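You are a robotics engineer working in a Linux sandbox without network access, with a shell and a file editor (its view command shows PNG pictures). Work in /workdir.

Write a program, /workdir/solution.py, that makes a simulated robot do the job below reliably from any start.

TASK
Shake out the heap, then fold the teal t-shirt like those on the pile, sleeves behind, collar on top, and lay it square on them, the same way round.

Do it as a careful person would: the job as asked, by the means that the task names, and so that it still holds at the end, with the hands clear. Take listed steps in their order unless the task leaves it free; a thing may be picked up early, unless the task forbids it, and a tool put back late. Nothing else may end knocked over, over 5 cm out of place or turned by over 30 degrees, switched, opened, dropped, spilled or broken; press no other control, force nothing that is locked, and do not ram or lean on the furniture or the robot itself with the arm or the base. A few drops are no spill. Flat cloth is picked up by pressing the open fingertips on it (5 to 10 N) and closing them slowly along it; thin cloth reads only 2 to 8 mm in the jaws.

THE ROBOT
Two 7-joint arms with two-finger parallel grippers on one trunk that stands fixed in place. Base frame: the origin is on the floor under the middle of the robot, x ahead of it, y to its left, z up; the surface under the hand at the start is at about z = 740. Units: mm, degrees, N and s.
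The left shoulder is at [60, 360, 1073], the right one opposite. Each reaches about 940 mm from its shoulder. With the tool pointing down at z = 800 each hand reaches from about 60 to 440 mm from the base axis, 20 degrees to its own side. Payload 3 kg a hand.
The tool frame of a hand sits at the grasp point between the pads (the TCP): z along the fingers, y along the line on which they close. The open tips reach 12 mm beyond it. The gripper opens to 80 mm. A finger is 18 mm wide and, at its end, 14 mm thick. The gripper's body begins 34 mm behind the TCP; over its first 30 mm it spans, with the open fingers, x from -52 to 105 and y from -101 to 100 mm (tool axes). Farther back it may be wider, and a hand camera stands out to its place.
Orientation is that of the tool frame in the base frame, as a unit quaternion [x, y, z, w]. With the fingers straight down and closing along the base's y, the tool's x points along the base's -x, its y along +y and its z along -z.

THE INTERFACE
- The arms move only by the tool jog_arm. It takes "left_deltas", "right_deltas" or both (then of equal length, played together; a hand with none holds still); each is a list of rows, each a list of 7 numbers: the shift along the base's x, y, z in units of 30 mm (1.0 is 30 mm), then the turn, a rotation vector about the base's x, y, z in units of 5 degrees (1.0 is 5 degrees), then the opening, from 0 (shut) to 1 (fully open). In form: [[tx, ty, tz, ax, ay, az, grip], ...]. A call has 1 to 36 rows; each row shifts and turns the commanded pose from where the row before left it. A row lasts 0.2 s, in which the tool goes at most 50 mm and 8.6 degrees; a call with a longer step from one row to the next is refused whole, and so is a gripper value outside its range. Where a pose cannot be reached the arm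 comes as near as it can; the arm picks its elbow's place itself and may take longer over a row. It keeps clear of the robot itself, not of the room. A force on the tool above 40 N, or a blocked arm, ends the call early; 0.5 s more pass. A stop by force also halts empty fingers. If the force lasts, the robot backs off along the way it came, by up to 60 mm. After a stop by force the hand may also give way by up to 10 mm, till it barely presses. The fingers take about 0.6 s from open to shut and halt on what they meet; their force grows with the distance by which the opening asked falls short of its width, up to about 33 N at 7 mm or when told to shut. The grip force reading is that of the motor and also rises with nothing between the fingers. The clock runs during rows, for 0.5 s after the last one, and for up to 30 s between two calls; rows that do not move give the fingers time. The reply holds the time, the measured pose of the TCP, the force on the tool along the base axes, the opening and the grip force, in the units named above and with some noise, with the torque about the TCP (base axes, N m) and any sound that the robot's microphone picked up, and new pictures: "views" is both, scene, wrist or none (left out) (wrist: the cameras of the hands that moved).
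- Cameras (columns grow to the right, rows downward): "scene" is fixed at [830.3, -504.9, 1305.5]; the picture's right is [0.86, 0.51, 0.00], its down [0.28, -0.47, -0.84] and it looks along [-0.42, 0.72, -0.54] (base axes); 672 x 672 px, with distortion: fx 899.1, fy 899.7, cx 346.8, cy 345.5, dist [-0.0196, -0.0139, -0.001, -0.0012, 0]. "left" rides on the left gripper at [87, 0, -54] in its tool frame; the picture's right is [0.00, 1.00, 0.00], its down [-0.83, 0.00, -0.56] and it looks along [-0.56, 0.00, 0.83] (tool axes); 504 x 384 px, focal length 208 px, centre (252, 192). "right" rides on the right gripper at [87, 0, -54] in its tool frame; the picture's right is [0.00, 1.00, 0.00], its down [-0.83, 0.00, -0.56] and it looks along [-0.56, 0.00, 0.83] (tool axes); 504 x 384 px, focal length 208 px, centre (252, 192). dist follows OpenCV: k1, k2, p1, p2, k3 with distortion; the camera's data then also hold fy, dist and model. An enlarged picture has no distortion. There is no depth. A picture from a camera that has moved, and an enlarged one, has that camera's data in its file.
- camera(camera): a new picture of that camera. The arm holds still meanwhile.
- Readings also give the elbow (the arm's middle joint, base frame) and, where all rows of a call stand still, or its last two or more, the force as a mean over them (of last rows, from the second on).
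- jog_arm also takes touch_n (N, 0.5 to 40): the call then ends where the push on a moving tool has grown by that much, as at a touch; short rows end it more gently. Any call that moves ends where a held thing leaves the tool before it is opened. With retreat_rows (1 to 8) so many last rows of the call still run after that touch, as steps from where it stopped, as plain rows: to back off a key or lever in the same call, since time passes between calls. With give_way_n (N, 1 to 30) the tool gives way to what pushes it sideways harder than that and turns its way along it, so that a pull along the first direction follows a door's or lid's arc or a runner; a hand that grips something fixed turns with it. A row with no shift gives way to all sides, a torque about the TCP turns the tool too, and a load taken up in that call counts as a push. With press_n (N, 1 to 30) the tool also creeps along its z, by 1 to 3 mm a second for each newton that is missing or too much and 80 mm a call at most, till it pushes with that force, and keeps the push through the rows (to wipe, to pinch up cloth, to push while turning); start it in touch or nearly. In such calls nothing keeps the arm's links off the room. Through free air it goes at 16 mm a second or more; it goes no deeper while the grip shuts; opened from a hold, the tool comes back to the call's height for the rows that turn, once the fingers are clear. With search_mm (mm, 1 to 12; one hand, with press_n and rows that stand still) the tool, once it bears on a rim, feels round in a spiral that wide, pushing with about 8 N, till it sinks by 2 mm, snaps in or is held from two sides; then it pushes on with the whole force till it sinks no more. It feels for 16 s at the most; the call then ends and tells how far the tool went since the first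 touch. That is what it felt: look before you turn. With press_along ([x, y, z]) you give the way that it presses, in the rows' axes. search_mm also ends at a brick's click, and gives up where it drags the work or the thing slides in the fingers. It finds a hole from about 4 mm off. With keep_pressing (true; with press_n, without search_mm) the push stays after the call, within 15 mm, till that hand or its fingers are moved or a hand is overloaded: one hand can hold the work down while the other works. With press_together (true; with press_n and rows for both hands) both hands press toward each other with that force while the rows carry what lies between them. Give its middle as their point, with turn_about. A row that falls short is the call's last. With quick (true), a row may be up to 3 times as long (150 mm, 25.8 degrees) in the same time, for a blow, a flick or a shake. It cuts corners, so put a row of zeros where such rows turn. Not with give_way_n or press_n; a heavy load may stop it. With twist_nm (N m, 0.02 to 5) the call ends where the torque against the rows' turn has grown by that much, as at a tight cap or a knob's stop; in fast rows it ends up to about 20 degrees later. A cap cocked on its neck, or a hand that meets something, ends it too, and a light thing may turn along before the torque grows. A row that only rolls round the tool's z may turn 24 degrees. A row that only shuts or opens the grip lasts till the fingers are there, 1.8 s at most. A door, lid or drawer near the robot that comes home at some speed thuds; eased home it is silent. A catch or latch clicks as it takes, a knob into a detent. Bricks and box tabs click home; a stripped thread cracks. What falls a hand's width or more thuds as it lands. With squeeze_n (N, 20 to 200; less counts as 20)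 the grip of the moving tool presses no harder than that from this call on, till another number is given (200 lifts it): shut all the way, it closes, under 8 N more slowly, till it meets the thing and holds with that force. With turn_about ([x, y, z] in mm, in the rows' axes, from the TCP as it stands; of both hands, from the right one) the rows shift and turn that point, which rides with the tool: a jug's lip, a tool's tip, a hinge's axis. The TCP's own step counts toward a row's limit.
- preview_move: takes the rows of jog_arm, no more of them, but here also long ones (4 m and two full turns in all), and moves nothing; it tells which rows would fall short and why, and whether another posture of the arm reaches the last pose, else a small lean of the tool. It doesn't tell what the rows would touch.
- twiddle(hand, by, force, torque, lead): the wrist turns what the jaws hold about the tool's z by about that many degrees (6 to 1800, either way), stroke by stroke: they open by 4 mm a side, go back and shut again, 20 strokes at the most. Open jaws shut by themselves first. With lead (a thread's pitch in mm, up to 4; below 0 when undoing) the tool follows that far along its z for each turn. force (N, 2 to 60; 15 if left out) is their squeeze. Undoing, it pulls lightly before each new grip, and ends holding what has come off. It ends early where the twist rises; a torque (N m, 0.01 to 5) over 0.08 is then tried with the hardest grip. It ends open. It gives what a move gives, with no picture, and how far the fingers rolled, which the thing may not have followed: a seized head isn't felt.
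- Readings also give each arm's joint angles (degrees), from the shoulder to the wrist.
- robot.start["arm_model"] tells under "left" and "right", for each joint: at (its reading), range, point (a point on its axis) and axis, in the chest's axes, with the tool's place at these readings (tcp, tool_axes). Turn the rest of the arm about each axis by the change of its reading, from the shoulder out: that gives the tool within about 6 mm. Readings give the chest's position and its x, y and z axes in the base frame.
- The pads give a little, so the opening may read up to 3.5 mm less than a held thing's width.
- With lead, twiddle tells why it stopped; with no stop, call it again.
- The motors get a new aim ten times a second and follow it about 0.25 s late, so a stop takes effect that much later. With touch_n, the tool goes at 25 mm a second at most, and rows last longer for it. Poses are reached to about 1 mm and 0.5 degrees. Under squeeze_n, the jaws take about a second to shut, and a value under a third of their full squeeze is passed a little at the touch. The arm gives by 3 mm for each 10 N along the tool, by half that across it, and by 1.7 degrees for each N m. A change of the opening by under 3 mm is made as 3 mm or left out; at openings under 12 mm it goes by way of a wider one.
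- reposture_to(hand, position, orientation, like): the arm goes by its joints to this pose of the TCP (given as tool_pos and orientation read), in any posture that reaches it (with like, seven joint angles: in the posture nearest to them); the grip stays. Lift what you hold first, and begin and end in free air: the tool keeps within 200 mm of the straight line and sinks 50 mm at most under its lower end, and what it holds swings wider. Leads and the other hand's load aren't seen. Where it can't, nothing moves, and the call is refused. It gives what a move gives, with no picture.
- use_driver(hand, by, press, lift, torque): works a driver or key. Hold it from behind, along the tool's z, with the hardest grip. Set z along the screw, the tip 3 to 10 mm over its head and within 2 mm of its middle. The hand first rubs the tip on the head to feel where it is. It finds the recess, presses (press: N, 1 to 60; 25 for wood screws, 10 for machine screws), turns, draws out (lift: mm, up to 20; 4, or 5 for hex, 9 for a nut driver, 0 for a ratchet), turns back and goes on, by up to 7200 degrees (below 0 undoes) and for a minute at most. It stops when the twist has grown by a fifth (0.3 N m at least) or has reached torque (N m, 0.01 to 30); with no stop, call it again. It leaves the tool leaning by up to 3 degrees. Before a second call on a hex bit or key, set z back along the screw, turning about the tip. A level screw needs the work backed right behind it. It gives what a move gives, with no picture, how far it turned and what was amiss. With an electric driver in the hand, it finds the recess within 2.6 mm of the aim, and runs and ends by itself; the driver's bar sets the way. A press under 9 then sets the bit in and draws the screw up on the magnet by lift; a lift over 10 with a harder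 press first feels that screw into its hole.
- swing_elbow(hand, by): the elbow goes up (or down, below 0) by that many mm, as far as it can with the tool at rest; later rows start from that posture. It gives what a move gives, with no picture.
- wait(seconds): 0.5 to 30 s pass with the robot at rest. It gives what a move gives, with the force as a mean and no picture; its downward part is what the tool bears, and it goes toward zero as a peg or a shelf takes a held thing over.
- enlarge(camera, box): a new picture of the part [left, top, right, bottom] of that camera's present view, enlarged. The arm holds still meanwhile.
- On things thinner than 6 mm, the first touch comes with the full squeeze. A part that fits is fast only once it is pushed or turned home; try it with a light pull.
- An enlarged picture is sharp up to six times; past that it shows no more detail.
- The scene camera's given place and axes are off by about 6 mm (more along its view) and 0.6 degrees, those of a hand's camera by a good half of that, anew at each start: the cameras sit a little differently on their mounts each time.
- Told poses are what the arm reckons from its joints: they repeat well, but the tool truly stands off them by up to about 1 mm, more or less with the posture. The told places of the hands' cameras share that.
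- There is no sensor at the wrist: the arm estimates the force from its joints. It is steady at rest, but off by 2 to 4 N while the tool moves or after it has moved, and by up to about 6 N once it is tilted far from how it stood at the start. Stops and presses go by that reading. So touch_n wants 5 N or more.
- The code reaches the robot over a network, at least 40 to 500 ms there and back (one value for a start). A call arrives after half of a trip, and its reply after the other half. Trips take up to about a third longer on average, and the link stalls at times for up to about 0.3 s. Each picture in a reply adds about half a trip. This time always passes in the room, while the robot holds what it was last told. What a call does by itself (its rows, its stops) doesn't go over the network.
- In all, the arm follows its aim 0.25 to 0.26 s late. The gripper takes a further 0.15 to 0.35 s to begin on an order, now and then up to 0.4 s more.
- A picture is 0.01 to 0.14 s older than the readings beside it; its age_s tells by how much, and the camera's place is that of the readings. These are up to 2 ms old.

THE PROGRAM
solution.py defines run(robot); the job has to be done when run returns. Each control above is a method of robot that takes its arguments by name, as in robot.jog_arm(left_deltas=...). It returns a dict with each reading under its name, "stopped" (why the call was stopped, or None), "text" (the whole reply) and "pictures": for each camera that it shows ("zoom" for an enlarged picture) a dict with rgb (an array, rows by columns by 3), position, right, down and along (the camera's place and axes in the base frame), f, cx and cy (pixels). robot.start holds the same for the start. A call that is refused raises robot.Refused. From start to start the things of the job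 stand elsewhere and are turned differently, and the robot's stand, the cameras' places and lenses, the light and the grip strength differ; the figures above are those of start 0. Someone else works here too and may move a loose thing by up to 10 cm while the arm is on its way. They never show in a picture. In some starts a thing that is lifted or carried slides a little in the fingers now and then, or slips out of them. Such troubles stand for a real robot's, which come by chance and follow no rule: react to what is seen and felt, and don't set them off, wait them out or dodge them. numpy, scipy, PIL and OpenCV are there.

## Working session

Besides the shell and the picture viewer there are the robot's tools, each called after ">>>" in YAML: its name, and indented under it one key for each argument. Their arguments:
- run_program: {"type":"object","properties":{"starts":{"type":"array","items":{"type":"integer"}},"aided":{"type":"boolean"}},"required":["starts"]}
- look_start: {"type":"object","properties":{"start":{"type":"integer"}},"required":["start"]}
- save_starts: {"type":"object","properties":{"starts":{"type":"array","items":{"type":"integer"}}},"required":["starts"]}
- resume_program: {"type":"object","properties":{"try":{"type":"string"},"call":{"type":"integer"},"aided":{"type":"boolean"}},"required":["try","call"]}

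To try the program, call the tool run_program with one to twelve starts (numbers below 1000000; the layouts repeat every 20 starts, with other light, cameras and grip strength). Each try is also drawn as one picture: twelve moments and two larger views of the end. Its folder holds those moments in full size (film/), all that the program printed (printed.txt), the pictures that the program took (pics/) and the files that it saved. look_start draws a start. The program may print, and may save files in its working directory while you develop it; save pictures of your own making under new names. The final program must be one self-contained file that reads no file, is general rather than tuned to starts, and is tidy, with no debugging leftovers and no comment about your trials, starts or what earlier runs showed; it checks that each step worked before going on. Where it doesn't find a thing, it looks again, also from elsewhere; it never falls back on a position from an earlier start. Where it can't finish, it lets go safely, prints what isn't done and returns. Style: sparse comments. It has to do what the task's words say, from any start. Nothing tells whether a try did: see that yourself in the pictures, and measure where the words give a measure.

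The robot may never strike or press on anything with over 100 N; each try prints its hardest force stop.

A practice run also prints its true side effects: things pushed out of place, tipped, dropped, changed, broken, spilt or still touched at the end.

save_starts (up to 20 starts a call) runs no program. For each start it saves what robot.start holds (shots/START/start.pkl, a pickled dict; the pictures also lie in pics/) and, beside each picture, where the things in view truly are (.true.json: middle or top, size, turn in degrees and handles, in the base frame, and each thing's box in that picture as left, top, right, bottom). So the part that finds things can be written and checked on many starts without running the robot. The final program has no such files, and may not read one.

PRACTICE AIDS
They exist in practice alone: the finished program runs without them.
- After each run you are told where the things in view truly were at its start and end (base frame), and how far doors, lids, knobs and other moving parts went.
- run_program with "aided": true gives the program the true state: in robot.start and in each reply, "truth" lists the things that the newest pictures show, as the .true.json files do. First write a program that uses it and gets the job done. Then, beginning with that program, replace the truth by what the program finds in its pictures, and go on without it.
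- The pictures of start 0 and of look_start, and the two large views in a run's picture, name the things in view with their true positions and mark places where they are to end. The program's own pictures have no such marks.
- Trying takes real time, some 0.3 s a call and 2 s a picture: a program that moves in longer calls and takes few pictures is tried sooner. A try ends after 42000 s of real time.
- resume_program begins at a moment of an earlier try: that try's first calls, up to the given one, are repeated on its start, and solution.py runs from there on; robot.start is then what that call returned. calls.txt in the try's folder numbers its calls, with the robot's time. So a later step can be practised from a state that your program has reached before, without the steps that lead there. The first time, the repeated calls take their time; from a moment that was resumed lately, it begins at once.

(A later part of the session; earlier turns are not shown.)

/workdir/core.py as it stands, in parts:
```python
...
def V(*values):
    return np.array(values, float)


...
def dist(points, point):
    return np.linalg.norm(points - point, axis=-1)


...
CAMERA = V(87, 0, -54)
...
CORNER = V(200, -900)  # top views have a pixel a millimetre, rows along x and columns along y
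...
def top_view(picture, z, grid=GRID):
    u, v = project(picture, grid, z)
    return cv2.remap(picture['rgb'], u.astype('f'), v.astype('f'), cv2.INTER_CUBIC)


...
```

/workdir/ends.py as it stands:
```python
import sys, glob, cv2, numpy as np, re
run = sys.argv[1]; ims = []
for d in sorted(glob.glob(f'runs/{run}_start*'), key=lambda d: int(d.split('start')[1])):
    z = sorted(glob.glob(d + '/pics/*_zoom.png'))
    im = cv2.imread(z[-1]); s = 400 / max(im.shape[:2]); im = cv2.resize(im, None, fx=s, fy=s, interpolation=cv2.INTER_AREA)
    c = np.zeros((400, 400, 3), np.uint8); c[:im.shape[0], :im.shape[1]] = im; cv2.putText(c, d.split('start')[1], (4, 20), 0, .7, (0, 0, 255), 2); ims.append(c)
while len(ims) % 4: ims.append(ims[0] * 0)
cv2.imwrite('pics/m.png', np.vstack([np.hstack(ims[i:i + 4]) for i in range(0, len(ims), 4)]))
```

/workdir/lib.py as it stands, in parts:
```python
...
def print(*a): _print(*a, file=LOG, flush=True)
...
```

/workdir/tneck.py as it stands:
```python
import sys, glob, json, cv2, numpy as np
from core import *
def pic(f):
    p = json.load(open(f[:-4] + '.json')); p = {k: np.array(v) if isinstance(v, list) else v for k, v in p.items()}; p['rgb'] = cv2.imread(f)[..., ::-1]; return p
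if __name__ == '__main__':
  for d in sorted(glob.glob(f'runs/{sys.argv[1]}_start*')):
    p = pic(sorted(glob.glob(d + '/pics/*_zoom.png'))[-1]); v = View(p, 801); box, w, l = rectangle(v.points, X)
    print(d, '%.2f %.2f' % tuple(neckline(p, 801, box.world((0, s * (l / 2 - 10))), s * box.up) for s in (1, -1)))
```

>>> run_program:
  starts: [80,82,84,85,87,89,91,93,94,97,98,99]
  aided: true

```text
start 80: the program ran to its end; ended at 322 s after 136 calls; force stops 0; side effects: none; picture: runs/037_start80/film.png
truly, at the start (base frame, mm): teal t-shirt middle [487.0, -159.0, 772.0], its own corners (two of the hem, then the upper outer ends) [[566.0, -154.0, 741.0], [494.0, -163.0, 741.0], [438.0, -61.0, 741.0], [542.0, -236.0, 741.0]], the middle of its top edge [403.0, -137.0, 745.0], 20% lying open
truly, at the end (base frame, mm): teal t-shirt middle [444.0, -576.0, 804.0], its own corners (two of the hem, then the upper outer ends) [[528.0, -512.0, 798.0], [537.0, -587.0, 803.0], [472.0, -639.0, 801.0], [449.0, -526.0, 806.0]], the middle of its top edge [557.0, -537.0, 791.0], 28% lying open

start 82: the program ran to its end; ended at 991 s after 342 calls; force stops 1, the hardest at 48 N; side effects: none; picture: runs/037_start82/film.png
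truly, at the start (base frame, mm): teal t-shirt middle [493.0, -141.0, 772.0], its own corners (two of the hem, then the upper outer ends) [[414.0, -145.0, 741.0], [486.0, -137.0, 741.0], [542.0, -239.0, 741.0], [438.0, -64.0, 741.0]], the middle of its top edge [577.0, -163.0, 745.0], 20% lying open; folded orange t-shirt middle [464.0, -533.0, 779.0], turned -104.0 degrees; folded yellow t-shirt middle [471.0, -528.0, 758.0], turned -107.0 degrees; beige laundry board middle [470.0, -530.0, 744.0], turned -106.0 degrees
truly, at the end (base frame, mm): teal t-shirt middle [454.0, -536.0, 804.0], its own corners (two of the hem, then the upper outer ends) [[551.0, -524.0, 795.0], [524.0, -605.0, 796.0], [459.0, -600.0, 805.0], [495.0, -499.0, 798.0]], the middle of its top edge [569.0, -568.0, 790.0], 28% lying open
Letting go to look again: the shirt does not lie neatly on the pile.
Letting go to look again: move stopped: stopped in row 1 (right hand): the force on the tool passed its limit at 48 N (the readings are from after the stop); the commanded pose is now the measured one.

start 84: the program ran to its end; ended at 346 s after 134 calls; force stops 0; side effects: none; picture: runs/037_start84/film.png
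truly, at the start (base frame, mm): teal t-shirt middle [487.0, -159.0, 772.0], its own corners (two of the hem, then the upper outer ends) [[566.0, -154.0, 741.0], [494.0, -163.0, 741.0], [438.0, -61.0, 741.0], [542.0, -236.0, 741.0]], the middle of its top edge [403.0, -137.0, 745.0], 20% lying open
truly, at the end (base frame, mm): teal t-shirt middle [429.0, -600.0, 803.0], its own corners (two of the hem, then the upper outer ends) [[514.0, -588.0, 797.0], [505.0, -642.0, 796.0], [434.0, -642.0, 815.0], [453.0, -547.0, 804.0]], the middle of its top edge [550.0, -630.0, 790.0], 28% lying open

start 85: the program ran to its end; ended at 949 s after 336 calls; force stops 0; side effects: none; picture: runs/037_start85/film.png
truly, at the start (base frame, mm): teal t-shirt middle [493.0, -141.0, 772.0], its own corners (two of the hem, then the upper outer ends) [[414.0, -145.0, 741.0], [486.0, -137.0, 741.0], [542.0, -239.0, 741.0], [438.0, -64.0, 741.0]], the middle of its top edge [577.0, -163.0, 745.0], 20% lying open; folded orange t-shirt middle [468.0, -445.0, 779.0], turned -95.0 degrees; folded yellow t-shirt middle [474.0, -440.0, 758.0], turned -97.0 degrees; beige laundry board middle [473.0, -441.0, 744.0], turned -96.0 degrees
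truly, at the end (base frame, mm): teal t-shirt middle [476.0, -449.0, 802.0], its own corners (two of the hem, then the upper outer ends) [[561.0, -400.0, 795.0], [555.0, -484.0, 794.0], [508.0, -534.0, 797.0], [540.0, -451.0, 800.0]], the middle of its top edge [590.0, -459.0, 775.0], 29% lying open
Letting go to look again: the shirt does not lie neatly on the pile.
Letting go to look again: the left hand fell short.

start 87: the program ran to its end; ended at 343 s after 139 calls; force stops 0; side effects: none; picture: runs/037_start87/film.png
truly, at the start (base frame, mm): teal t-shirt middle [487.0, -159.0, 772.0], its own corners (two of the hem, then the upper outer ends) [[566.0, -154.0, 741.0], [494.0, -163.0, 741.0], [438.0, -61.0, 741.0], [542.0, -236.0, 741.0]], the middle of its top edge [403.0, -137.0, 745.0], 20% lying open; folded orange t-shirt middle [464.0, -486.0, 779.0], turned -113.0 degrees; folded yellow t-shirt middle [471.0, -482.0, 758.0], turned -116.0 degrees; beige laundry board middle [470.0, -483.0, 744.0], turned -114.0 degrees
truly, at the end (base frame, mm): teal t-shirt middle [455.0, -487.0, 803.0], its own corners (two of the hem, then the upper outer ends) [[552.0, -446.0, 796.0], [530.0, -536.0, 802.0], [466.0, -568.0, 803.0], [493.0, -430.0, 798.0]], the middle of its top edge [576.0, -513.0, 790.0], 30% lying open; foam whipper leaflet middle [994.0, 430.0, 1193.0], turned -90.0 degrees

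start 89: the program ran to its end; ended at 359 s after 148 calls; force stops 0; side effects: none; picture: runs/037_start89/film.png
truly, at the start (base frame, mm): teal t-shirt middle [493.0, -141.0, 772.0], its own corners (two of the hem, then the upper outer ends) [[414.0, -145.0, 741.0], [486.0, -137.0, 741.0], [542.0, -239.0, 741.0], [438.0, -64.0, 741.0]], the middle of its top edge [577.0, -163.0, 745.0], 20% lying open; folded orange t-shirt middle [467.0, -484.0, 779.0], turned -101.0 degrees; folded yellow t-shirt middle [473.0, -479.0, 758.0], turned -104.0 degrees; beige laundry board middle [473.0, -481.0, 744.0], turned -103.0 degrees
truly, at the end (base frame, mm): teal t-shirt middle [460.0, -485.0, 803.0], its own corners (two of the hem, then the upper outer ends) [[553.0, -446.0, 795.0], [530.0, -556.0, 792.0], [464.0, -540.0, 812.0], [482.0, -436.0, 804.0]], the middle of its top edge [582.0, -511.0, 788.0], 30% lying open

start 91: the program ran to its end; ended at 395 s after 157 calls; force stops 0; side effects: none; picture: runs/037_start91/film.png
truly, at the start (base frame, mm): teal t-shirt middle [493.0, -141.0, 772.0], its own corners (two of the hem, then the upper outer ends) [[414.0, -145.0, 741.0], [486.0, -137.0, 741.0], [542.0, -239.0, 741.0], [438.0, -64.0, 741.0]], the middle of its top edge [577.0, -163.0, 745.0], 20% lying open; folded orange t-shirt middle [454.0, -549.0, 779.0], turned -67.0 degrees; folded yellow t-shirt middle [457.0, -541.0, 758.0], turned -70.0 degrees; beige laundry board middle [457.0, -543.0, 744.0], turned -69.0 degrees
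truly, at the end (base frame, mm): teal t-shirt middle [460.0, -554.0, 803.0], its own corners (two of the hem, then the upper outer ends) [[537.0, -484.0, 799.0], [556.0, -576.0, 796.0], [515.0, -617.0, 803.0], [458.0, -491.0, 798.0]], the middle of its top edge [574.0, -518.0, 791.0], 29% lying open; foam whipper leaflet middle [994.0, 430.0, 1193.0], turned -90.0 degrees

start 93: the program ran to its end; ended at 728 s after 299 calls; force stops 1, the hardest at 49 N; side effects: none; picture: runs/037_start93/film.png
truly, at the start (base frame, mm): teal t-shirt middle [487.0, -159.0, 772.0], its own corners (two of the hem, then the upper outer ends) [[566.0, -154.0, 741.0], [494.0, -163.0, 741.0], [438.0, -61.0, 741.0], [542.0, -236.0, 741.0]], the middle of its top edge [403.0, -137.0, 745.0], 20% lying open; foam whipper leaflet middle [994.0, 430.0, 1193.0], turned -90.0 degrees; folded orange t-shirt middle [487.0, -576.0, 779.0], turned -89.0 degrees; folded yellow t-shirt middle [492.0, -570.0, 758.0], turned -91.0 degrees; beige laundry board middle [492.0, -571.0, 744.0], turned -90.0 degrees
truly, at the end (base frame, mm): teal t-shirt middle [475.0, -582.0, 804.0], its own corners (two of the hem, then the upper outer ends) [[582.0, -537.0, 795.0], [555.0, -613.0, 805.0], [486.0, -636.0, 808.0], [508.0, -526.0, 799.0]], the middle of its top edge [590.0, -575.0, 791.0], 27% lying open
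Letting go to look again: the shirt does not lie neatly on the pile.
Letting go to look again: the right hand fell short.

start 94: the program ran to its end; ended at 443 s after 154 calls; force stops 1, the hardest at 50 N; side effects: none; picture: runs/037_start94/film.png
truly, at the start (base frame, mm): teal t-shirt middle [493.0, -141.0, 772.0], its own corners (two of the hem, then the upper outer ends) [[414.0, -145.0, 741.0], [486.0, -137.0, 741.0], [542.0, -239.0, 741.0], [438.0, -64.0, 741.0]], the middle of its top edge [577.0, -163.0, 745.0], 20% lying open
truly, at the end (base frame, mm): teal t-shirt middle [470.0, -550.0, 804.0], its own corners (two of the hem, then the upper outer ends) [[533.0, -476.0, 795.0], [550.0, -559.0, 793.0], [489.0, -580.0, 798.0], [477.0, -505.0, 810.0]], the middle of its top edge [593.0, -525.0, 791.0], 29% lying open
Letting go to look again: move stopped: stopped in row 1 (left hand): the force on the tool passed its limit at 50 N (the readings are from after the stop); the commanded pose is now the measured one.

start 97: the program ran to its end; ended at 317 s after 137 calls; force stops 0; side effects: none; picture: runs/037_start97/film.png
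truly, at the start (base frame, mm): teal t-shirt middle [493.0, -141.0, 772.0], its own corners (two of the hem, then the upper outer ends) [[414.0, -145.0, 741.0], [486.0, -137.0, 741.0], [542.0, -239.0, 741.0], [438.0, -64.0, 741.0]], the middle of its top edge [577.0, -163.0, 745.0], 20% lying open
truly, at the end (base frame, mm): teal t-shirt middle [461.0, -615.0, 804.0], its own corners (two of the hem, then the upper outer ends) [[557.0, -562.0, 798.0], [547.0, -662.0, 796.0], [518.0, -697.0, 802.0], [475.0, -535.0, 804.0]], the middle of its top edge [581.0, -609.0, 791.0], 29% lying open

start 98: the program ran to its end; ended at 322 s after 133 calls; force stops 0; side effects: none; picture: runs/037_start98/film.png
truly, at the start (base frame, mm): teal t-shirt middle [487.0, -159.0, 772.0], its own corners (two of the hem, then the upper outer ends) [[566.0, -154.0, 741.0], [494.0, -163.0, 741.0], [438.0, -61.0, 741.0], [542.0, -236.0, 741.0]], the middle of its top edge [403.0, -137.0, 745.0], 20% lying open; folded orange t-shirt middle [483.0, -612.0, 779.0], turned -112.0 degrees; folded yellow t-shirt middle [491.0, -608.0, 758.0], turned -115.0 degrees
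truly, at the end (base frame, mm): teal t-shirt middle [478.0, -611.0, 803.0], its own corners (two of the hem, then the upper outer ends) [[595.0, -530.0, 786.0], [526.0, -669.0, 794.0], [502.0, -688.0, 807.0], [547.0, -551.0, 797.0]], the middle of its top edge [596.0, -652.0, 782.0], 31% lying open

start 99: the program ran to its end; ended at 322 s after 138 calls; force stops 0; side effects: none; picture: runs/037_start99/film.png
truly, at the start (base frame, mm): teal t-shirt middle [493.0, -141.0, 772.0], its own corners (two of the hem, then the upper outer ends) [[414.0, -145.0, 741.0], [486.0, -137.0, 741.0], [542.0, -239.0, 741.0], [438.0, -64.0, 741.0]], the middle of its top edge [577.0, -163.0, 745.0], 20% lying open; folded orange t-shirt middle [466.0, -568.0, 779.0], turned -91.0 degrees
truly, at the end (base frame, mm): teal t-shirt middle [462.0, -568.0, 804.0], its own corners (two of the hem, then the upper outer ends) [[549.0, -503.0, 796.0], [542.0, -601.0, 795.0], [477.0, -621.0, 810.0], [482.0, -505.0, 810.0]], the middle of its top edge [582.0, -579.0, 791.0], 28% lying open
```

```bash
cd /workdir; grep -h 'STOPPED' runs/037_*/log.txt | cut -c1-300; for s in 80 84 87 89 91 97 98 99; do echo $s $(grep -c '== top' runs/037_start$s/log.txt) $(grep 'off\|swing' runs/037_start$s/log.txt | cut -c4-120) $(grep '== slid' runs/037_start$s/log.txt | tail -1 | cut -c1-100); done; for s in 82 85 93 94; do echo; echo $s; grep '^==' runs/037_start$s/log.txt | cut -c1-130; done; python3 ends.py 037
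```

```text
205 spread.pinch jog_ t=580(8) |635 -53 755 F1 w32.3 q18,84 |368 -384 752 F2 w32.8 q3,167 STOPPED stopped in row 1 (right hand): the force on the tool passed its limit at 48 N (the readings are from after the stop); the commanded pose is now the measured one stops so far: 1, the hardest at 48 N  sto
162 put_down.rise jog_ t=389(9) |466 92 970 F4 w40.6 q-4,138 |494 -54 925 F3 w40.0 q38,130 STOPPED stopped in row 3 (right hand): the force on the tool passed its limit at 49 N (the readings are from after the stop) (hand on the other arm); the commanded pose is now the measured one stops so far: 1,
51 spread.pinch jog_ t=139(13) |379 89 753 F3 w37.9 q7,149 |664 -261 755 F4 w33.9 q7,110 STOPPED stopped in row 1 (left hand): the force on the tool passed its limit at 50 N (the readings are from after the stop); the commanded pose is now the measured one stops so far: 1, the hardest at 50 N  stopp
80 9 swing 4.1 sides 90 -82 w 8.5 8.3 [ 6. 10. -198.] top08 area 40 off -3 -19 turn 0 186.2 225.7 edges -3 -18 -3 -19 stick 2 == slid to 468 -569 dir 17 (aim 453 -569 17) [([477.0, -566.0, 779.0], 16.0)]
84 9 swing -5.2 sides 81 -91 w 7.8 6.7 [ 17. -13. -213.] swing -2.4 sides 83 -88 w 7.8 6.7 [ 16. -7. -214.] top08 area 38 off -6 2 turn 1 173.9 227.9 edges 0 2 -11 4 stick 2 == slid to 434 -606 dir -12 (aim 440 -604 -14) [([440.0, -607.0, 779.0], -14.0)]
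87 9 swing 2.6 sides 97 -92 w 7.4 7.4 [ 13. -4. -215.] top08 area 43 off 1 4 turn -1 192.6 229.6 edges -3 2 6 7 stick 3 == slid to 462 -489 dir -10 (aim 462 -486 -22) [([465.0, -488.0, 779.0], -9.0)]
89 9 swing 5.4 sides 105 -94 w 7.2 7.9 [ 13. -12. -218.] swing 2.3 sides 102 -98 w 7.2 7.9 [ 10. -18. -217.] top08 area 42 off -0 5 turn -2 189.1 233.2 edges -3 0 5 9 stick 3 == slid to 463 -482 dir -9 (aim 464 -481 -10) [([467.0, -484.0, 779.0], -7.0)]
91 10 swing 3.4 sides 99 -92 w 7.5 8.0 [ 15. 7. -212.] top09 area 41 off -2 -1 turn 1 187.7 227.5 edges -6 -2 1 1 stick 3 == slid to 467 -559 dir 17 (aim 447 -555 24) [([473.0, -552.0, 779.0], 15.0)]
97 9 swing 9.2 sides 110 -91 w 7.7 7.7 [ 14. 10. -209.] swing 5.3 sides 106 -95 w 7.7 7.7 [ 13. 0. -208.] top08 area 42 off -5 -4 turn 1 195.1 231.0 edges -11 -5 0 -0 stick 2 == slid to 472 -618 dir 5 (aim 463 -612 2) [([477.0, -615.0, 779.0], 4.0)]
98 9 swing 8.6 sides 108 -91 w 7.4 7.5 [ 16. 4. -220.] swing 4.2 sides 103 -95 w 7.4 7.4 [ 18. -8. -218.] top08 area 42 off -5 3 turn -0 193.3 232.7 edges -13 -1 2 7 stick 5 == slid to 481 -615 dir -15 (aim 483 -611 -21) [([482.0, -615.0, 779.0], -16.0)]
99 9 swing 8.8 sides 108 -90 w 6.9 7.0 [ 3. -6. -219.] swing 3.9 sides 103 -95 w 6.9 7.0 [ 6. -17. -217.] top08 area 40 off -4 3 turn -1 186.0 227.3 edges -10 1 2 4 stick 7 == slid to 464 -570 dir 1 (aim 461 -566 -0) [([470.0, -570.0, 779.0], 1.0)]

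82
== pile 462.2 -535.1 dir -13.3 size 187.2 227.6 top 793.7 ([464.0, -533.0, 779.0], -14.0)
== top00 area 30 fit inf o=-220,0 up=0 fold 90 -280 False False
== slid to 462 -577 dir -11 (aim 470 -572 -13) [([464.0, -575.0, 779.0], -12.0)]
== hang [430. -31.]
== top01 area 106 fit 0.051 o=269,-231 up=37 fold 49 95 False True
== top02 area 103 fit 0.054 o=675,-98 up=-174 fold -92 -305 True True
== top03 area 144 fit 0.028 o=734,-115 up=179 fold 90 -280 spread
== front False
== top04 area 110 fit 0.021 o=736,-115 up=178 fold 179 -85
== top05 area 81 192.1 434.3
== top06 area 41 191.0 223.0
== slid to 456 -384 dir 11 (aim 465 -372 8) [([457.0, -380.0, 779.0], 10.0)]
== top07 area 41 191.5 223.1
== swing 2.8 sides 98 -92 w 6.5 6.3 [  16.   12. -219.]
== top08 area 42 off -4 7 turn 0 190.4 230.8 edges -6 5 -2 10 stick 1
== front True
== neat True
== TROUBLE the shirt does not lie neatly on the pile
== top09 area 56 fit inf o=-220,0 up=0 fold 90 -280 False False
== slid to 478 -575 dir 14 (aim 470 -569 11) [([480.0, -571.0, 779.0], 13.0)]
== hang [276.  60.]
== top10 area 54 fit inf o=-220,0 up=0 fold 90 -280 False False
== hang [490.  -1.]
== top11 area 95 fit 0.027 o=247,9 up=-45 fold 135 106 False True
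== TROUBLE move stopped: stopped in row 1 (right hand): the force on the tool passed its limit at 48 N (the readings are from afte
== top12 area 95 fit 0.027 o=247,8 up=-45 fold 135 107 False True
== top13 area 110 fit 0.067 o=689,-128 up=179 fold -90 -328 True True
== top14 area 145 fit 0.031 o=734,-112 up=179 fold 90 -280 spread
== front True
== hang [477.  18.]
== top15 area 114 fit 0.025 o=659,-121 up=-177 fold -87 -326 True True
== top16 area 143 fit 0.034 o=734,-113 up=-178 fold 90 -280 spread
== front False
== top17 area 108 fit 0.028 o=737,-116 up=179 fold -178 -88
== top18 area 78 181.8 435.1
== top19 area 37 178.1 216.3
== slid to 480 -375 dir 1 (aim 465 -372 8) [([482.0, -373.0, 779.0], 0.0)]
== top20 area 37 178.1 216.2
== swing 4.4 sides 94 -86 w 7.7 7.3 [  18.   -4. -214.]
== top21 area 39 off -2 3 turn -1 181.1 224.9 edges 0 3 -4 4 stick 1
== front True
== neat True
== slid to 460 -541 dir -14 (aim 462 -535 -13) [([461.0, -538.0, 779.0], -14.0)]
== The shirt lies folded on the pile.

85
== pile 470.4 -444.9 dir -3.5 size 186.5 227.2 top 783.5 ([468.0, -445.0, 779.0], -5.0)
== top00 area 28 fit inf o=-220,0 up=0 fold 90 -280 False False
== slid to 474 -559 dir -2 (aim 470 -555 -3) [([471.0, -560.0, 779.0], -3.0)]
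== hang [440.   3.]
== top01 area 100 fit 0.047 o=269,-237 up=38 fold 49 102 False True
== top02 area 100 fit 0.079 o=683,-88 up=-174 fold -92 -306 True True
== top03 area 136 fit 0.057 o=732,-115 up=178 fold 90 -280 spread
== front False
== top04 area 106 fit 0.041 o=732,-108 up=178 fold 179 -82
== top05 area 76 185.1 420.4
== top06 area 38 183.7 219.1
== slid to 457 -381 dir 10 (aim 465 -372 8) [([454.0, -381.0, 779.0], 9.0)]
== top07 area 38 183.2 219.1
== swing 13.9 sides 111 -83 w 8.1 7.3 [  15.    2. -225.]
== swing 7.4 sides 104 -89 w 8.1 7.3 [  19.  -13. -223.]
== top08 area 41 off -1 10 turn -1 191.0 222.1 edges -5 11 5 9 stick 4
== front True
== neat True
== TROUBLE the shirt does not lie neatly on the pile
== top09 area 52 fit inf o=-220,0 up=0 fold 90 -280 False False
== slid to 476 -568 dir 13 (aim 470 -567 11) [([473.0, -568.0, 779.0], 12.0)]
== hang [408.  56.]
== TROUBLE the left hand fell short
== top10 area 42 fit inf o=-220,0 up=0 fold 90 -280 False False
== hang [431. -78.]
== top11 area 102 fit 0.061 o=252,36 up=-38 fold 131 99 False True
== top12 area 108 fit 0.054 o=691,-138 up=-179 fold -91 -321 True True
== top13 area 137 fit 0.052 o=730,-111 up=-179 fold 90 -280 spread
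== front True
== hang [440.   1.]
== top14 area 104 fit 0.067 o=642,-72 up=-175 fold -100 -309 True True
== top15 area 132 fit 0.073 o=731,-113 up=-178 fold 90 -280 True True
== top16 area 137 fit 0.046 o=737,-109 up=-178 fold 90 -280 spread
== front False
== top17 area 110 fit 0.034 o=738,-106 up=-179 fold 178 -87
== top18 area 79 189.2 424.8
== top19 area 39 188.6 219.0
== slid to 464 -377 dir 8 (aim 465 -372 8) [([461.0, -376.0, 779.0], 7.0)]
== top20 area 39 188.2 219.3
== swing 4.0 sides 100 -92 w 7.3 7.0 [  17.  -13. -223.]
== top21 area 40 off -4 11 turn -0 191.4 215.9 edges -7 16 1 6 stick 2
== front True
== neat True
== slid to 474 -448 dir -2 (aim 470 -445 -4) [([471.0, -447.0, 779.0], -2.0)]
== The shirt lies folded on the pile.

93
== pile 481.1 -579.0 dir 1.9 size 188.1 228.6 top 787.7 ([487.0, -576.0, 779.0], 1.0)
== top00 area 29 fit inf o=-220,0 up=0 fold 90 -280 False False
== hang [492.  20.]
== top01 area 106 fit 0.034 o=262,-284 up=37 fold 48 92 False True
== top02 area 106 fit 0.035 o=668,-118 up=-177 fold -91 -311 True True
== top03 area 141 fit 0.036 o=729,-113 up=179 fold 90 -280 spread
== front False
== top04 area 107 fit 0.030 o=730,-108 up=179 fold 178 -78
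== top05 area 77 182.5 427.4
== top06 area 40 190.3 223.9
== slid to 465 -382 dir 9 (aim 465 -372 8) [([471.0, -379.0, 779.0], 8.0)]
== top07 area 40 190.3 223.6
== swing 7.0 sides 110 -96 w 6.2 7.8 [  13.  -18. -203.]
== swing 4.6 sides 107 -97 w 6.2 7.8 [  14.  -25. -201.]
== top08 area 43 off -2 -10 turn -4 194.8 241.9 edges -12 -21 12 0 stick 12
== neat False
== TROUBLE the shirt does not lie neatly on the pile
== top09 area 55 fit inf o=-220,0 up=0 fold 90 -280 False False
== slid to 476 -570 dir 11 (aim 470 -566 9) [([482.0, -566.0, 779.0], 10.0)]
== hang [399.  15.]
== TROUBLE the right hand fell short
== top10 area 32 fit inf o=-220,0 up=0 fold 90 -280 False False
== hang [407.   4.]
== top11 area 88 fit 0.076 o=282,-317 up=84 fold 12 78 False False
== hang [484.   1.]
== top12 area 110 fit 0.034 o=654,-167 up=173 fold -83 -313 True True
== top13 area 141 fit 0.033 o=731,-115 up=179 fold 90 -280 spread
== front False
== top14 area 107 fit 0.026 o=733,-111 up=178 fold 179 -82
== top15 area 78 185.0 429.8
== top16 area 37 183.0 210.1
== slid to 470 -378 dir 5 (aim 465 -372 8) [([475.0, -374.0, 779.0], 4.0)]
== top17 area 37 183.0 211.1
== swing 10.4 sides 101 -80 w 7.6 7.6 [  18.   12. -206.]
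== swing 4.1 sides 95 -87 w 7.6 7.6 [  17.    1. -206.]
== top18 area 39 off -2 -4 turn -3 185.1 223.7 edges -4 -5 -2 -3 stick 1
== front True
== neat True
== slid to 484 -585 dir 1 (aim 481 -579 2) [([490.0, -580.0, 779.0], 3.0)]
== The shirt lies folded on the pile.

94
== pile 463.2 -547.4 dir 24.0 size 186.8 227.5 top 785.2 ([470.0, -547.0, 779.0], 23.0)
== top00 area 28 fit inf o=-220,0 up=0 fold 90 -280 False False
== slid to 481 -582 dir 27 (aim 470 -587 24) [([488.0, -582.0, 779.0], 26.0)]
== hang [501.  20.]
== top01 area 100 fit 0.050 o=260,-272 up=36 fold 49 107 False True
== TROUBLE move stopped: stopped in row 1 (left hand): the force on the tool passed its limit at 50 N (the readings are from after
== top02 area 100 fit 0.050 o=260,-272 up=36 fold 49 106 False True
== top03 area 102 fit 0.047 o=658,-111 up=-176 fold -91 -306 True True
== top04 area 139 fit 0.038 o=732,-113 up=-179 fold 90 -280 spread
== front False
== top05 area 107 fit 0.036 o=733,-110 up=179 fold -178 -92
== top06 area 76 179.2 425.5
== top07 area 37 175.0 218.0
== slid to 448 -378 dir 10 (aim 465 -372 8) [([453.0, -379.0, 779.0], 9.0)]
== top08 area 37 175.0 218.0
== swing -1.1 sides 87 -89 w 8.3 7.7 [  16.  -15. -216.]
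== top09 area 41 off 0 1 turn -2 181.6 233.7 edges -1 -3 -1 6 stick 2
== front True
== neat True
== slid to 476 -546 dir 15 (aim 463 -547 24) [([482.0, -546.0, 779.0], 17.0)]
== The shirt lies folded on the pile.
```

View /workdir/pics/m.png

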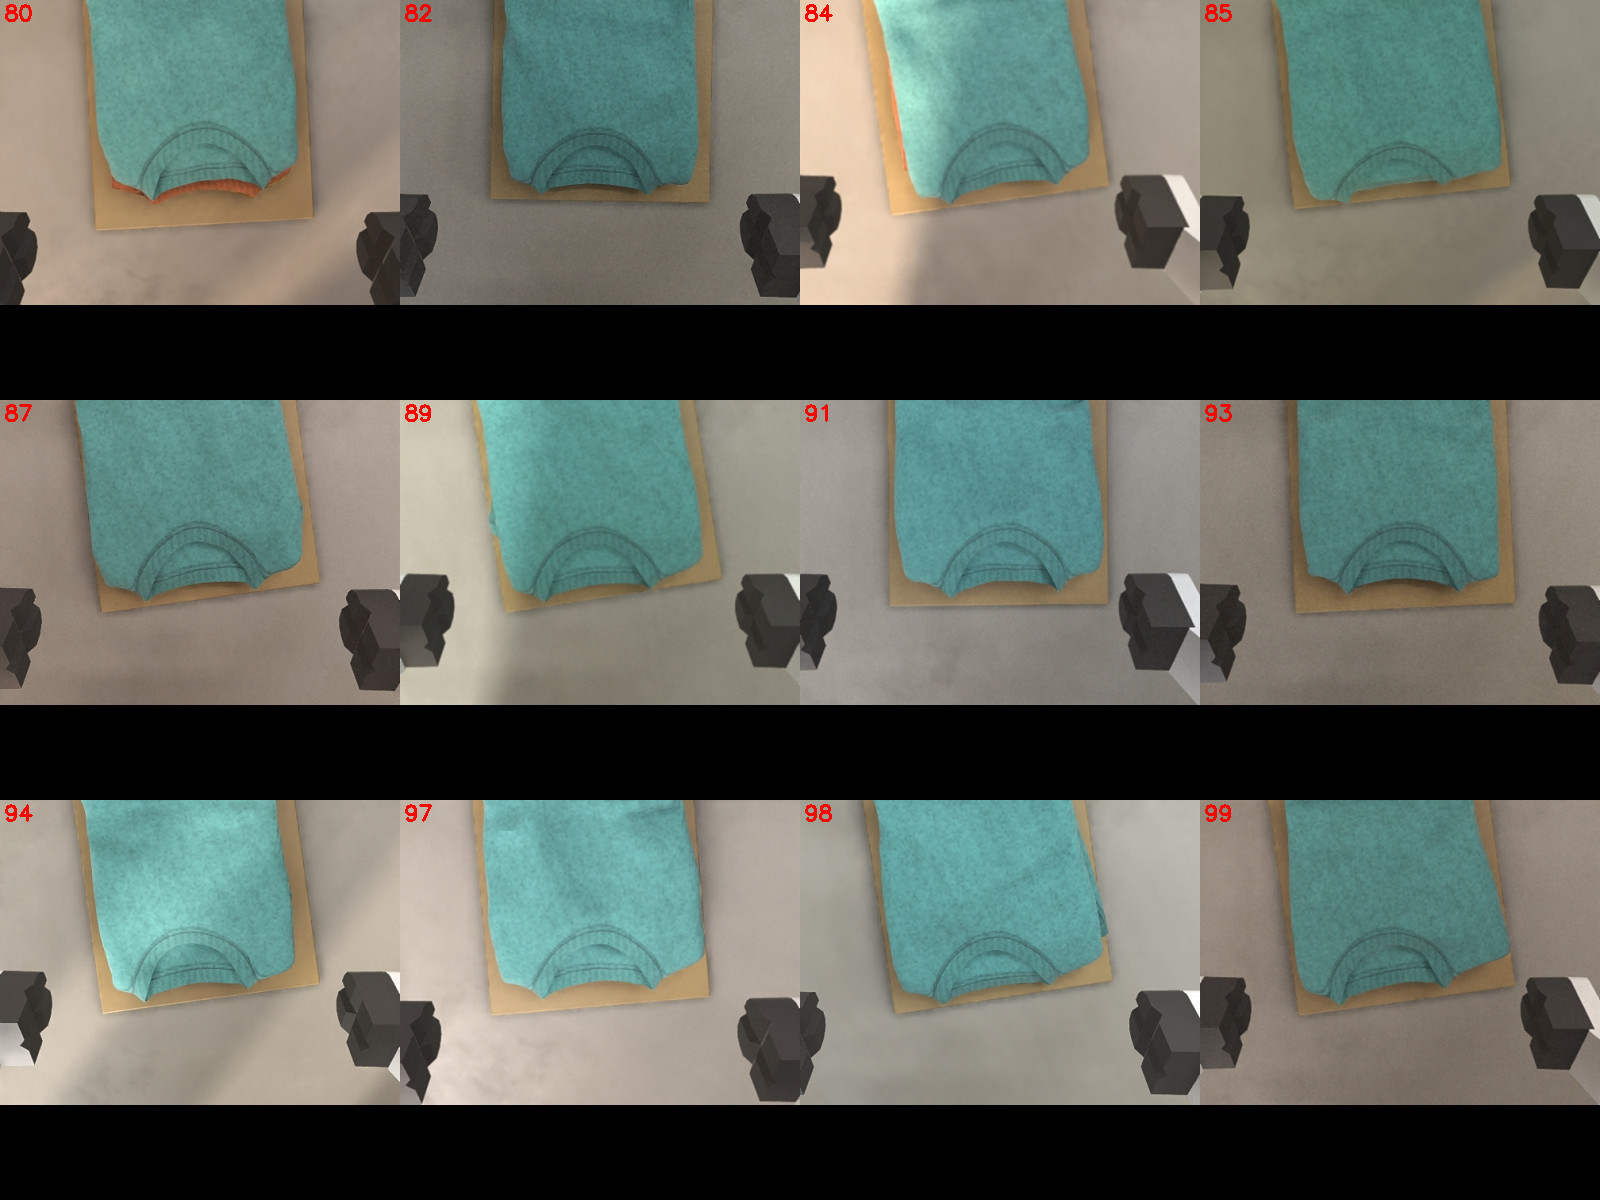

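```bash
cd /workdir; grep -B6 -A3 'STOPPED' runs/037_start82/log.txt | cut -c1-150; echo; grep -B6 -A3 'STOPPED' runs/037_start94/log.txt | cut -c1-150; echo;  grep -B16 -A6 'STOPPED' runs/037_start93/log.txt | cut -c1-330; echo; grep -B10 -A6 'fell short' runs/037_start85/log.txt | cut -c1-330
```

```text
200 view.enlarged enla
== top11 area 95 fit 0.027 o=247,9 up=-45 fold 135 106 False True
201 spread.pinch jog_ t=571(4) |635 -54 878 F1 w38.9 q21,88 |368 -383 880 F1 w38.9 q-6,170
202 spread.pinch jog_ t=574(3) |635 -53 766 F1 w38.9 q18,85 |368 -385 765 F1 w38.9 q2,168
203 spread.pinch jog_ t=576(11) |636 -53 754 F7 w39.3 q18,84 |368 -385 756 F1 w38.9 q3,168
204 spread.pinch jog_ t=578(12) |636 -53 754 F7 w39.3 q18,84 |368 -385 752 F10 w38.8 q3,168
205 spread.pinch jog_ t=580(8) |635 -53 755 F1 w32.3 q18,84 |368 -384 752 F2 w32.8 q3,167 STOPPED stopped in row 1 (right hand): the force on the tool
== TROUBLE move stopped: stopped in row 1 (right hand): the force on the tool passed its limit at 48 N (the readings are from after the stop); the com
206 attempt.put_down jog_ t=586(34) |635 -53 755 F2 w40.1 q18,84 |368 -384 752 F2 w39.8 q3,167 stops so far: 1, the hardest at 48 N
207 put_down.rise jog_ t=587(9) |636 -53 884 F2 w40.1 q22,87 |368 -384 752 F2 w39.8 q3,167 stops so far: 1, the hardest at 48 N

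46 view.enlarged enla
== top01 area 100 fit 0.050 o=260,-272 up=36 fold 49 107 False True
47 spread.pinch jog_ t=130(5) |379 90 881 F3 w39.0 q18,153 |664 -261 879 F3 w39.0 q11,114
48 spread.pinch jog_ t=133(8) |379 90 765 F2 w39.0 q8,150 |664 -262 766 F2 w39.0 q7,111
49 spread.pinch jog_ t=135(21) |378 91 752 F13 w38.7 q7,149 |664 -262 755 F3 w39.0 q7,111
50 spread.pinch jog_ t=138(20) |378 91 752 F6 w38.7 q7,149 |665 -262 755 F7 w39.0 q7,110
51 spread.pinch jog_ t=139(13) |379 89 753 F3 w37.9 q7,149 |664 -261 755 F4 w33.9 q7,110 STOPPED stopped in row 1 (left hand): the force on the tool p
== TROUBLE move stopped: stopped in row 1 (left hand): the force on the tool passed its limit at 50 N (the readings are from after the stop); the comm
52 attempt.put_down jog_ t=146(59) |379 90 753 F1 w38.9 q7,149 |664 -261 755 F4 w40.2 q7,110 stops so far: 1, the hardest at 50 N
53 put_down.rise jog_ t=147(14) |379 90 753 F1 w38.9 q7,149 |664 -262 884 F2 w40.3 q10,113 stops so far: 1, the hardest at 50 N

149 locate_pile.sight_pile jog_ t=352(24) |520 29 1288 F1 w6.4 q2,97 |506 -384 1066 F1 w77.8 q3,112
150 sight_pile.picture came T (575 2 952) (529 106 888) (522 -1 996) (559 18 1246) (465 17 1222) 0.1 top 1291.0
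151 make_room.slide_pile jog_ t=359(43) |520 29 1288 F1 w6.4 q2,97 |454 -215 760 F2 w77.8 q15,136
152 make_room.slide_pile jog_ t=368(71) |520 29 1288 F1 w6.4 q2,97 |463 -440 760 F8 w79.8 q-3,144
153 make_room.slide_pile jog_ t=370(18) |520 30 1288 F1 w6.4 q2,97 |459 -414 967 F3 w80.1 q1,154
154 locate_pile.sight_pile jog_ t=374(34) |520 30 1288 F2 w6.4 q2,97 |512 -565 1066 F2 w80.1 q-12,103
155 sight_pile.picture came T (575 2 952) (526 107 889) (522 0 996) (560 19 1246) (464 18 1223) 0.1 top 1292.0
== slid to 476 -570 dir 11 (aim 470 -566 9) [([482.0, -566.0, 779.0], 10.0)]
156 shake_out.hang jog_ t=378(42) |520 -20 1290 F1 w6.4 q5,89 |520 -381 915 F2 w80.1 q-2,136
== hang [399.  15.]
157 spread.shake_out jog_ t=382(54) |466 91 968 F2 w6.4 q-4,138 |500 -173 1020 F3 w40.0 q30,128
158 shake_out.pinch jog_ t=384(19) |466 91 968 F2 w6.4 q-4,138 |494 -56 883 F1 w40.0 q34,131 right hand out of reach, approached as far as the arm can: row 5 (row 5: the arm would meet the other arm; short by 5.0 mm and 1.0 degrees)
159 shake_out.pinch jog_ t=385(16) |466 91 968 F2 w6.4 q-4,138 |494 -54 855 F1 w40.0 q33,130 right hand out of reach, approached as far as the arm can: row 1 (row 1: the arm would meet the other arm; short by 6.0 mm and 0.0 degrees)
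== TROUBLE the right hand fell short
160 attempt.put_down jog_ t=387(14) |465 92 968 F1 w6.4 q-4,138 |494 -54 855 F1 w40.0 q33,130 left hand out of reach, approached as far as the arm can: row 1 (row 1: the arm would meet the other arm; short by 40.0 mm and 0.0 degrees)
161 attempt.put_down jog_ t=388(10) |465 92 968 F1 w40.6 q-4,138 |494 -54 855 F1 w40.0 q33,130
162 put_down.rise jog_ t=389(9) |466 92 970 F4 w40.6 q-4,138 |494 -54 925 F3 w40.0 q38,130 STOPPED stopped in row 3 (right hand): the force on the tool passed its limit at 49 N (the readings are from after the stop) (hand on the other arm); the commanded pose is now the measured one stops so far: 1, the hardest at 49 N  stopped 
163 look.home jog_ t=392(3) |560 300 1080 F1 w80.1 q-16,126 |581 -101 1158 F3 w79.8 q28,79 stops so far: 1, the hardest at 49 N
164 home.reposture repo t=394(1) |560 300 1080 F2 w80.1 q-16,126 |581 -99 1158 F1 w79.8 q4,79 stops so far: 1, the hardest at 49 N
165 view.picture came T (522 -66 760) (473 -56 742) (447 -39 752) (492 76 796) (378 109 753) 0.23 top 821.0
166 view.enlarged enla
== top10 area 32 fit inf o=-220,0 up=0 fold 90 -280 False False
167 shake_out.hang jog_ t=399(3) |408 85 955 F2 w40.3 q-2,146 |521 -561 1050 F1 w79.8 q-20,129 stops so far: 1, the hardest at 49 N

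156 sight_pile.picture came T (563 -11 913) (570 94 874) (494 8 1009) (586 -19 1116) (513 -4 1233) 0.1 top 1293.0
157 make_room.slide_pile jog_ t=426(29) |520 30 1291 F3 w3.4 q1,96 |442 -218 758 F2 w80.1 q17,138
158 make_room.slide_pile jog_ t=436(71) |520 30 1291 F1 w3.4 q1,96 |460 -440 760 F8 w79.8 q-2,145
159 make_room.slide_pile jog_ t=438(15) |520 30 1291 F1 w3.4 q1,96 |455 -417 968 F3 w80.1 q2,155
160 locate_pile.sight_pile jog_ t=442(30) |520 30 1291 F2 w3.4 q1,96 |513 -568 1066 F2 w80.1 q-11,102
161 sight_pile.picture came T (563 -11 913) (572 92 874) (494 9 1009) (586 -19 1116) (513 -3 1233) 0.1 top 1293.0
== slid to 476 -568 dir 13 (aim 470 -567 11) [([473.0, -568.0, 779.0], 12.0)]
162 shake_out.hang jog_ t=447(39) |520 -20 1290 F1 w3.4 q4,89 |520 -379 915 F2 w80.1 q-1,136
== hang [408.  56.]
163 spread.shake_out jog_ t=452(32) |439 -131 1157 F2 w3.4 q10,98 |500 -357 1002 F1 w75.9 q-28,144 left hand out of reach, approached as far as the arm can: row 7 (row 7: the arm would meet the other arm; short by 23.0 mm and 1.0 degrees)
== TROUBLE the left hand fell short
164 attempt.put_down jog_ t=456(24) |440 -112 840 F2 w3.4 q5,119 |500 -357 1002 F1 w75.9 q-28,144
165 attempt.put_down jog_ t=458(11) |440 -112 840 F2 w40.3 q5,118 |500 -357 1002 F1 w40.0 q-28,144
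166 put_down.rise jog_ t=459(9) |441 -111 970 F1 w40.3 q8,117 |500 -357 1002 F1 w40.0 q-28,144
167 look.home jog_ t=463(6) |559 300 1080 F1 w80.1 q-12,127 |583 -101 1159 F3 w79.8 q-18,79
168 view.picture came T (688 -147 742) (667 -65 742) (503 -121 743) (545 -142 774) (423 -123 746) 0.28 top 816.0
169 view.enlarged enla
```

```bash
cd /workdir; python3 - <<'E'
import glob, json, numpy as np
from core import *
from tneck import pic
import cv2
ims=[]
for d,xy,h in (('82',(368,-384),'right'),('94',(379,90),'left')):
    for f in sorted(glob.glob(f'runs/037_start{d}/pics/*_{h}.png')):
        p=pic(f); R=np.array([ -0.83*p['down']-0.56*p['along'], p['right'], -0.56*p['down']+0.83*p['along']]).T
        tcp=p['position']-R@CAMERA
        if dist(tcp[:2],V(*xy))<25 and abs(tcp[2]-880)<10:
            print(d,f,tcp.round(),'z',R[:,2].round(2),'y',R[:,1].round(2))
            t=top_view(p,744); r,c=np.int32(tcp[:2]-CORNER); t=cv2.resize(t[r-80:r+80,c-80:c+80,::-1],None,fx=3,fy=3)
            for s in (1,-1):
                q=R[:2,1]*s*27; cv2.circle(t,(int(240+3*q[1]),int(240+3*q[0])),22,(0,0,255),1)
            ims.append(t)
cv2.imwrite('pics/m.png',np.hstack(ims))
E
grep -h 'STOPPED' runs/0[23]*/log.txt | grep -v 'touch\|slide_pile' | cut -c1-190 | head -20
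```

```text
82 runs/037_start82/pics/245_right.png [ 369. -382.  879.] z [-0.06  0.01 -1.  ] y [-0.78  0.62  0.06]
82 runs/037_start82/pics/257_right.png [ 372. -375.  879.] z [-0.03  0.01 -1.  ] y [-0.78  0.63  0.03]
94 runs/037_start94/pics/064_left.png [379.  88. 880.] z [ 0.   -0.01 -1.  ] y [ 0.8   0.59 -0.01]
94 runs/037_start94/pics/079_left.png [383.  81. 879.] z [ 0.01 -0.   -1.  ] y [0.8 0.6 0. ]
36 spread.pinch jog_ t=81(95) |606 12 755 F3 w10.3 q25,101 |370 -335 752 F3 w11.8 q-1,167 STOPPED stopped in row 5 (right hand): the force on the tool passed its limit at 56 N (the readings 
56 spread.pinch jog_ t=129(61) |610 12 755 F2 w10.1 q25,100 |369 -334 753 F2 w17.0 q4,167 STOPPED stopped in row 5 (right hand): the force on the tool passed its limit at 40 N (the readings 
66 spread.pinch jog_ t=151(31) |612 14 755 F1 w26.9 q25,100 |369 -335 752 F1 w29.0 q5,167 STOPPED stopped in row 2 (right hand): the force on the tool passed its limit at 56 N (the readings 
76 spread.pinch jog_ t=173(50) |611 13 755 F1 w21.8 q25,100 |370 -334 752 F3 w22.8 q7,166 STOPPED stopped in row 3 (right hand): the force on the tool passed its limit at 59 N (the readings 
86 spread.pinch jog_ t=198(74) |611 12 755 F2 w6.0 q24,100 |369 -334 752 F2 w12.0 q8,164 STOPPED stopped in row 6 (right hand): the force on the tool passed its limit at 40 N (the readings a
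96 spread.pinch jog_ t=222(51) |613 12 755 F2 w16.3 q25,99 |368 -334 752 F2 w17.5 q9,163 STOPPED stopped in row 4 (right hand): the force on the tool passed its limit at 40 N (the readings a
107 spread.pinch jog_ t=252(53) |614 12 755 F2 w21.6 q24,99 |367 -334 753 F2 w22.6 q4,168 STOPPED stopped in row 3 (right hand): the force on the tool passed its limit at 48 N (the readings 
64 hang.pinch jog_ t=145(97) |519 290 915 F2 w80.0 q10,140 |376 -246 752 F3 w6.1 q-2,163 STOPPED stopped in row 7 (right hand): the force on the tool passed its limit at 40 N (the readings a
113 shake_out.lay jog_ t=364(44) |540 24 1140 F2 w7.3 q15,111 |539 -250 1136 F1 w0.0 q14,130 STOPPED stopped in row 12 (right hand): the held thing left the tool; the commanded pose is now t
23 hang.shake jog_ t=39(43) |522 -20 1192 F3 w0.0 q20,105 |521 -560 1049 F2 w80.1 q-15,129 STOPPED stopped in row 4 (left hand): the held thing left the tool; the commanded pose is now the m
205 spread.pinch jog_ t=580(8) |635 -53 755 F1 w32.3 q18,84 |368 -384 752 F2 w32.8 q3,167 STOPPED stopped in row 1 (right hand): the force on the tool passed its limit at 48 N (the readings 
162 put_down.rise jog_ t=389(9) |466 92 970 F4 w40.6 q-4,138 |494 -54 925 F3 w40.0 q38,130 STOPPED stopped in row 3 (right hand): the force on the tool passed its limit at 49 N (the readings
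51 spread.pinch jog_ t=139(13) |379 89 753 F3 w37.9 q7,149 |664 -261 755 F4 w33.9 q7,110 STOPPED stopped in row 1 (left hand): the force on the tool passed its limit at 50 N (the readings ar
```

View /workdir/pics/m.png

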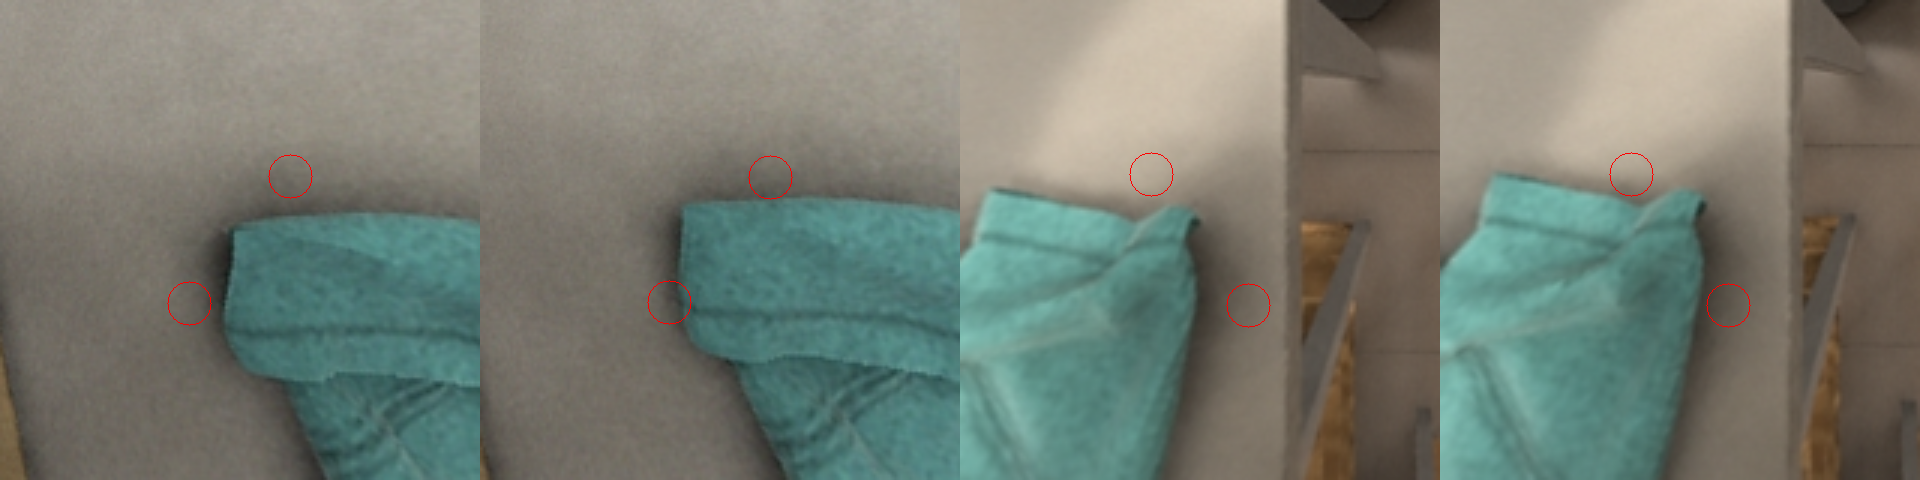

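```bash
cd /workdir; python3 - <<'E'
import glob,re
for d in sorted(glob.glob('runs/029_*')+glob.glob('runs/032_*')+glob.glob('runs/037_*')):
    L=[l for l in open(d+'/log.txt') if re.match(r'\d+ ',l) and '|' in l]
    def P(l): return [(float(m[0]),float(m[1]),float(m[2]),float(m[3]),float(m[4])) for m in re.findall(r'\|(-?\d+) (-?\d+) (\d+) F(\d+) w([\d.]+)',l)]
    for a,b in zip(L,L[1:]):
        if 'pinch' in a and 'pinch' in b:
            for k in (0,1):
                pa,pb=P(a)[k],P(b)[k]
                if pa[2]<=753 and pa[4]>25 and (pb[4]<25 or 'STOPPED' in b): print(d[5:],b.split()[1],k,pa,pb,'STOP' if 'STOPPED' in b else '')
E
```

```text
032_start66 spread.pinch 0 (378.0, 88.0, 753.0, 9.0, 39.4) (380.0, 85.0, 754.0, 2.0, 2.9) 
032_start79 shake_out.pinch 1 (526.0, -165.0, 752.0, 7.0, 39.8) (525.0, -162.0, 752.0, 5.0, 5.5) 
037_start80 spread.pinch 0 (359.0, 72.0, 752.0, 5.0, 39.8) (362.0, 69.0, 754.0, 1.0, 2.8) 
037_start82 spread.pinch 1 (368.0, -385.0, 752.0, 10.0, 38.8) (368.0, -384.0, 752.0, 2.0, 32.8) STOP
037_start87 spread.pinch 0 (382.0, 82.0, 753.0, 9.0, 38.9) (385.0, 79.0, 754.0, 6.0, 6.0) 
037_start94 spread.pinch 0 (378.0, 91.0, 752.0, 6.0, 38.7) (379.0, 89.0, 753.0, 3.0, 37.9) STOP
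```

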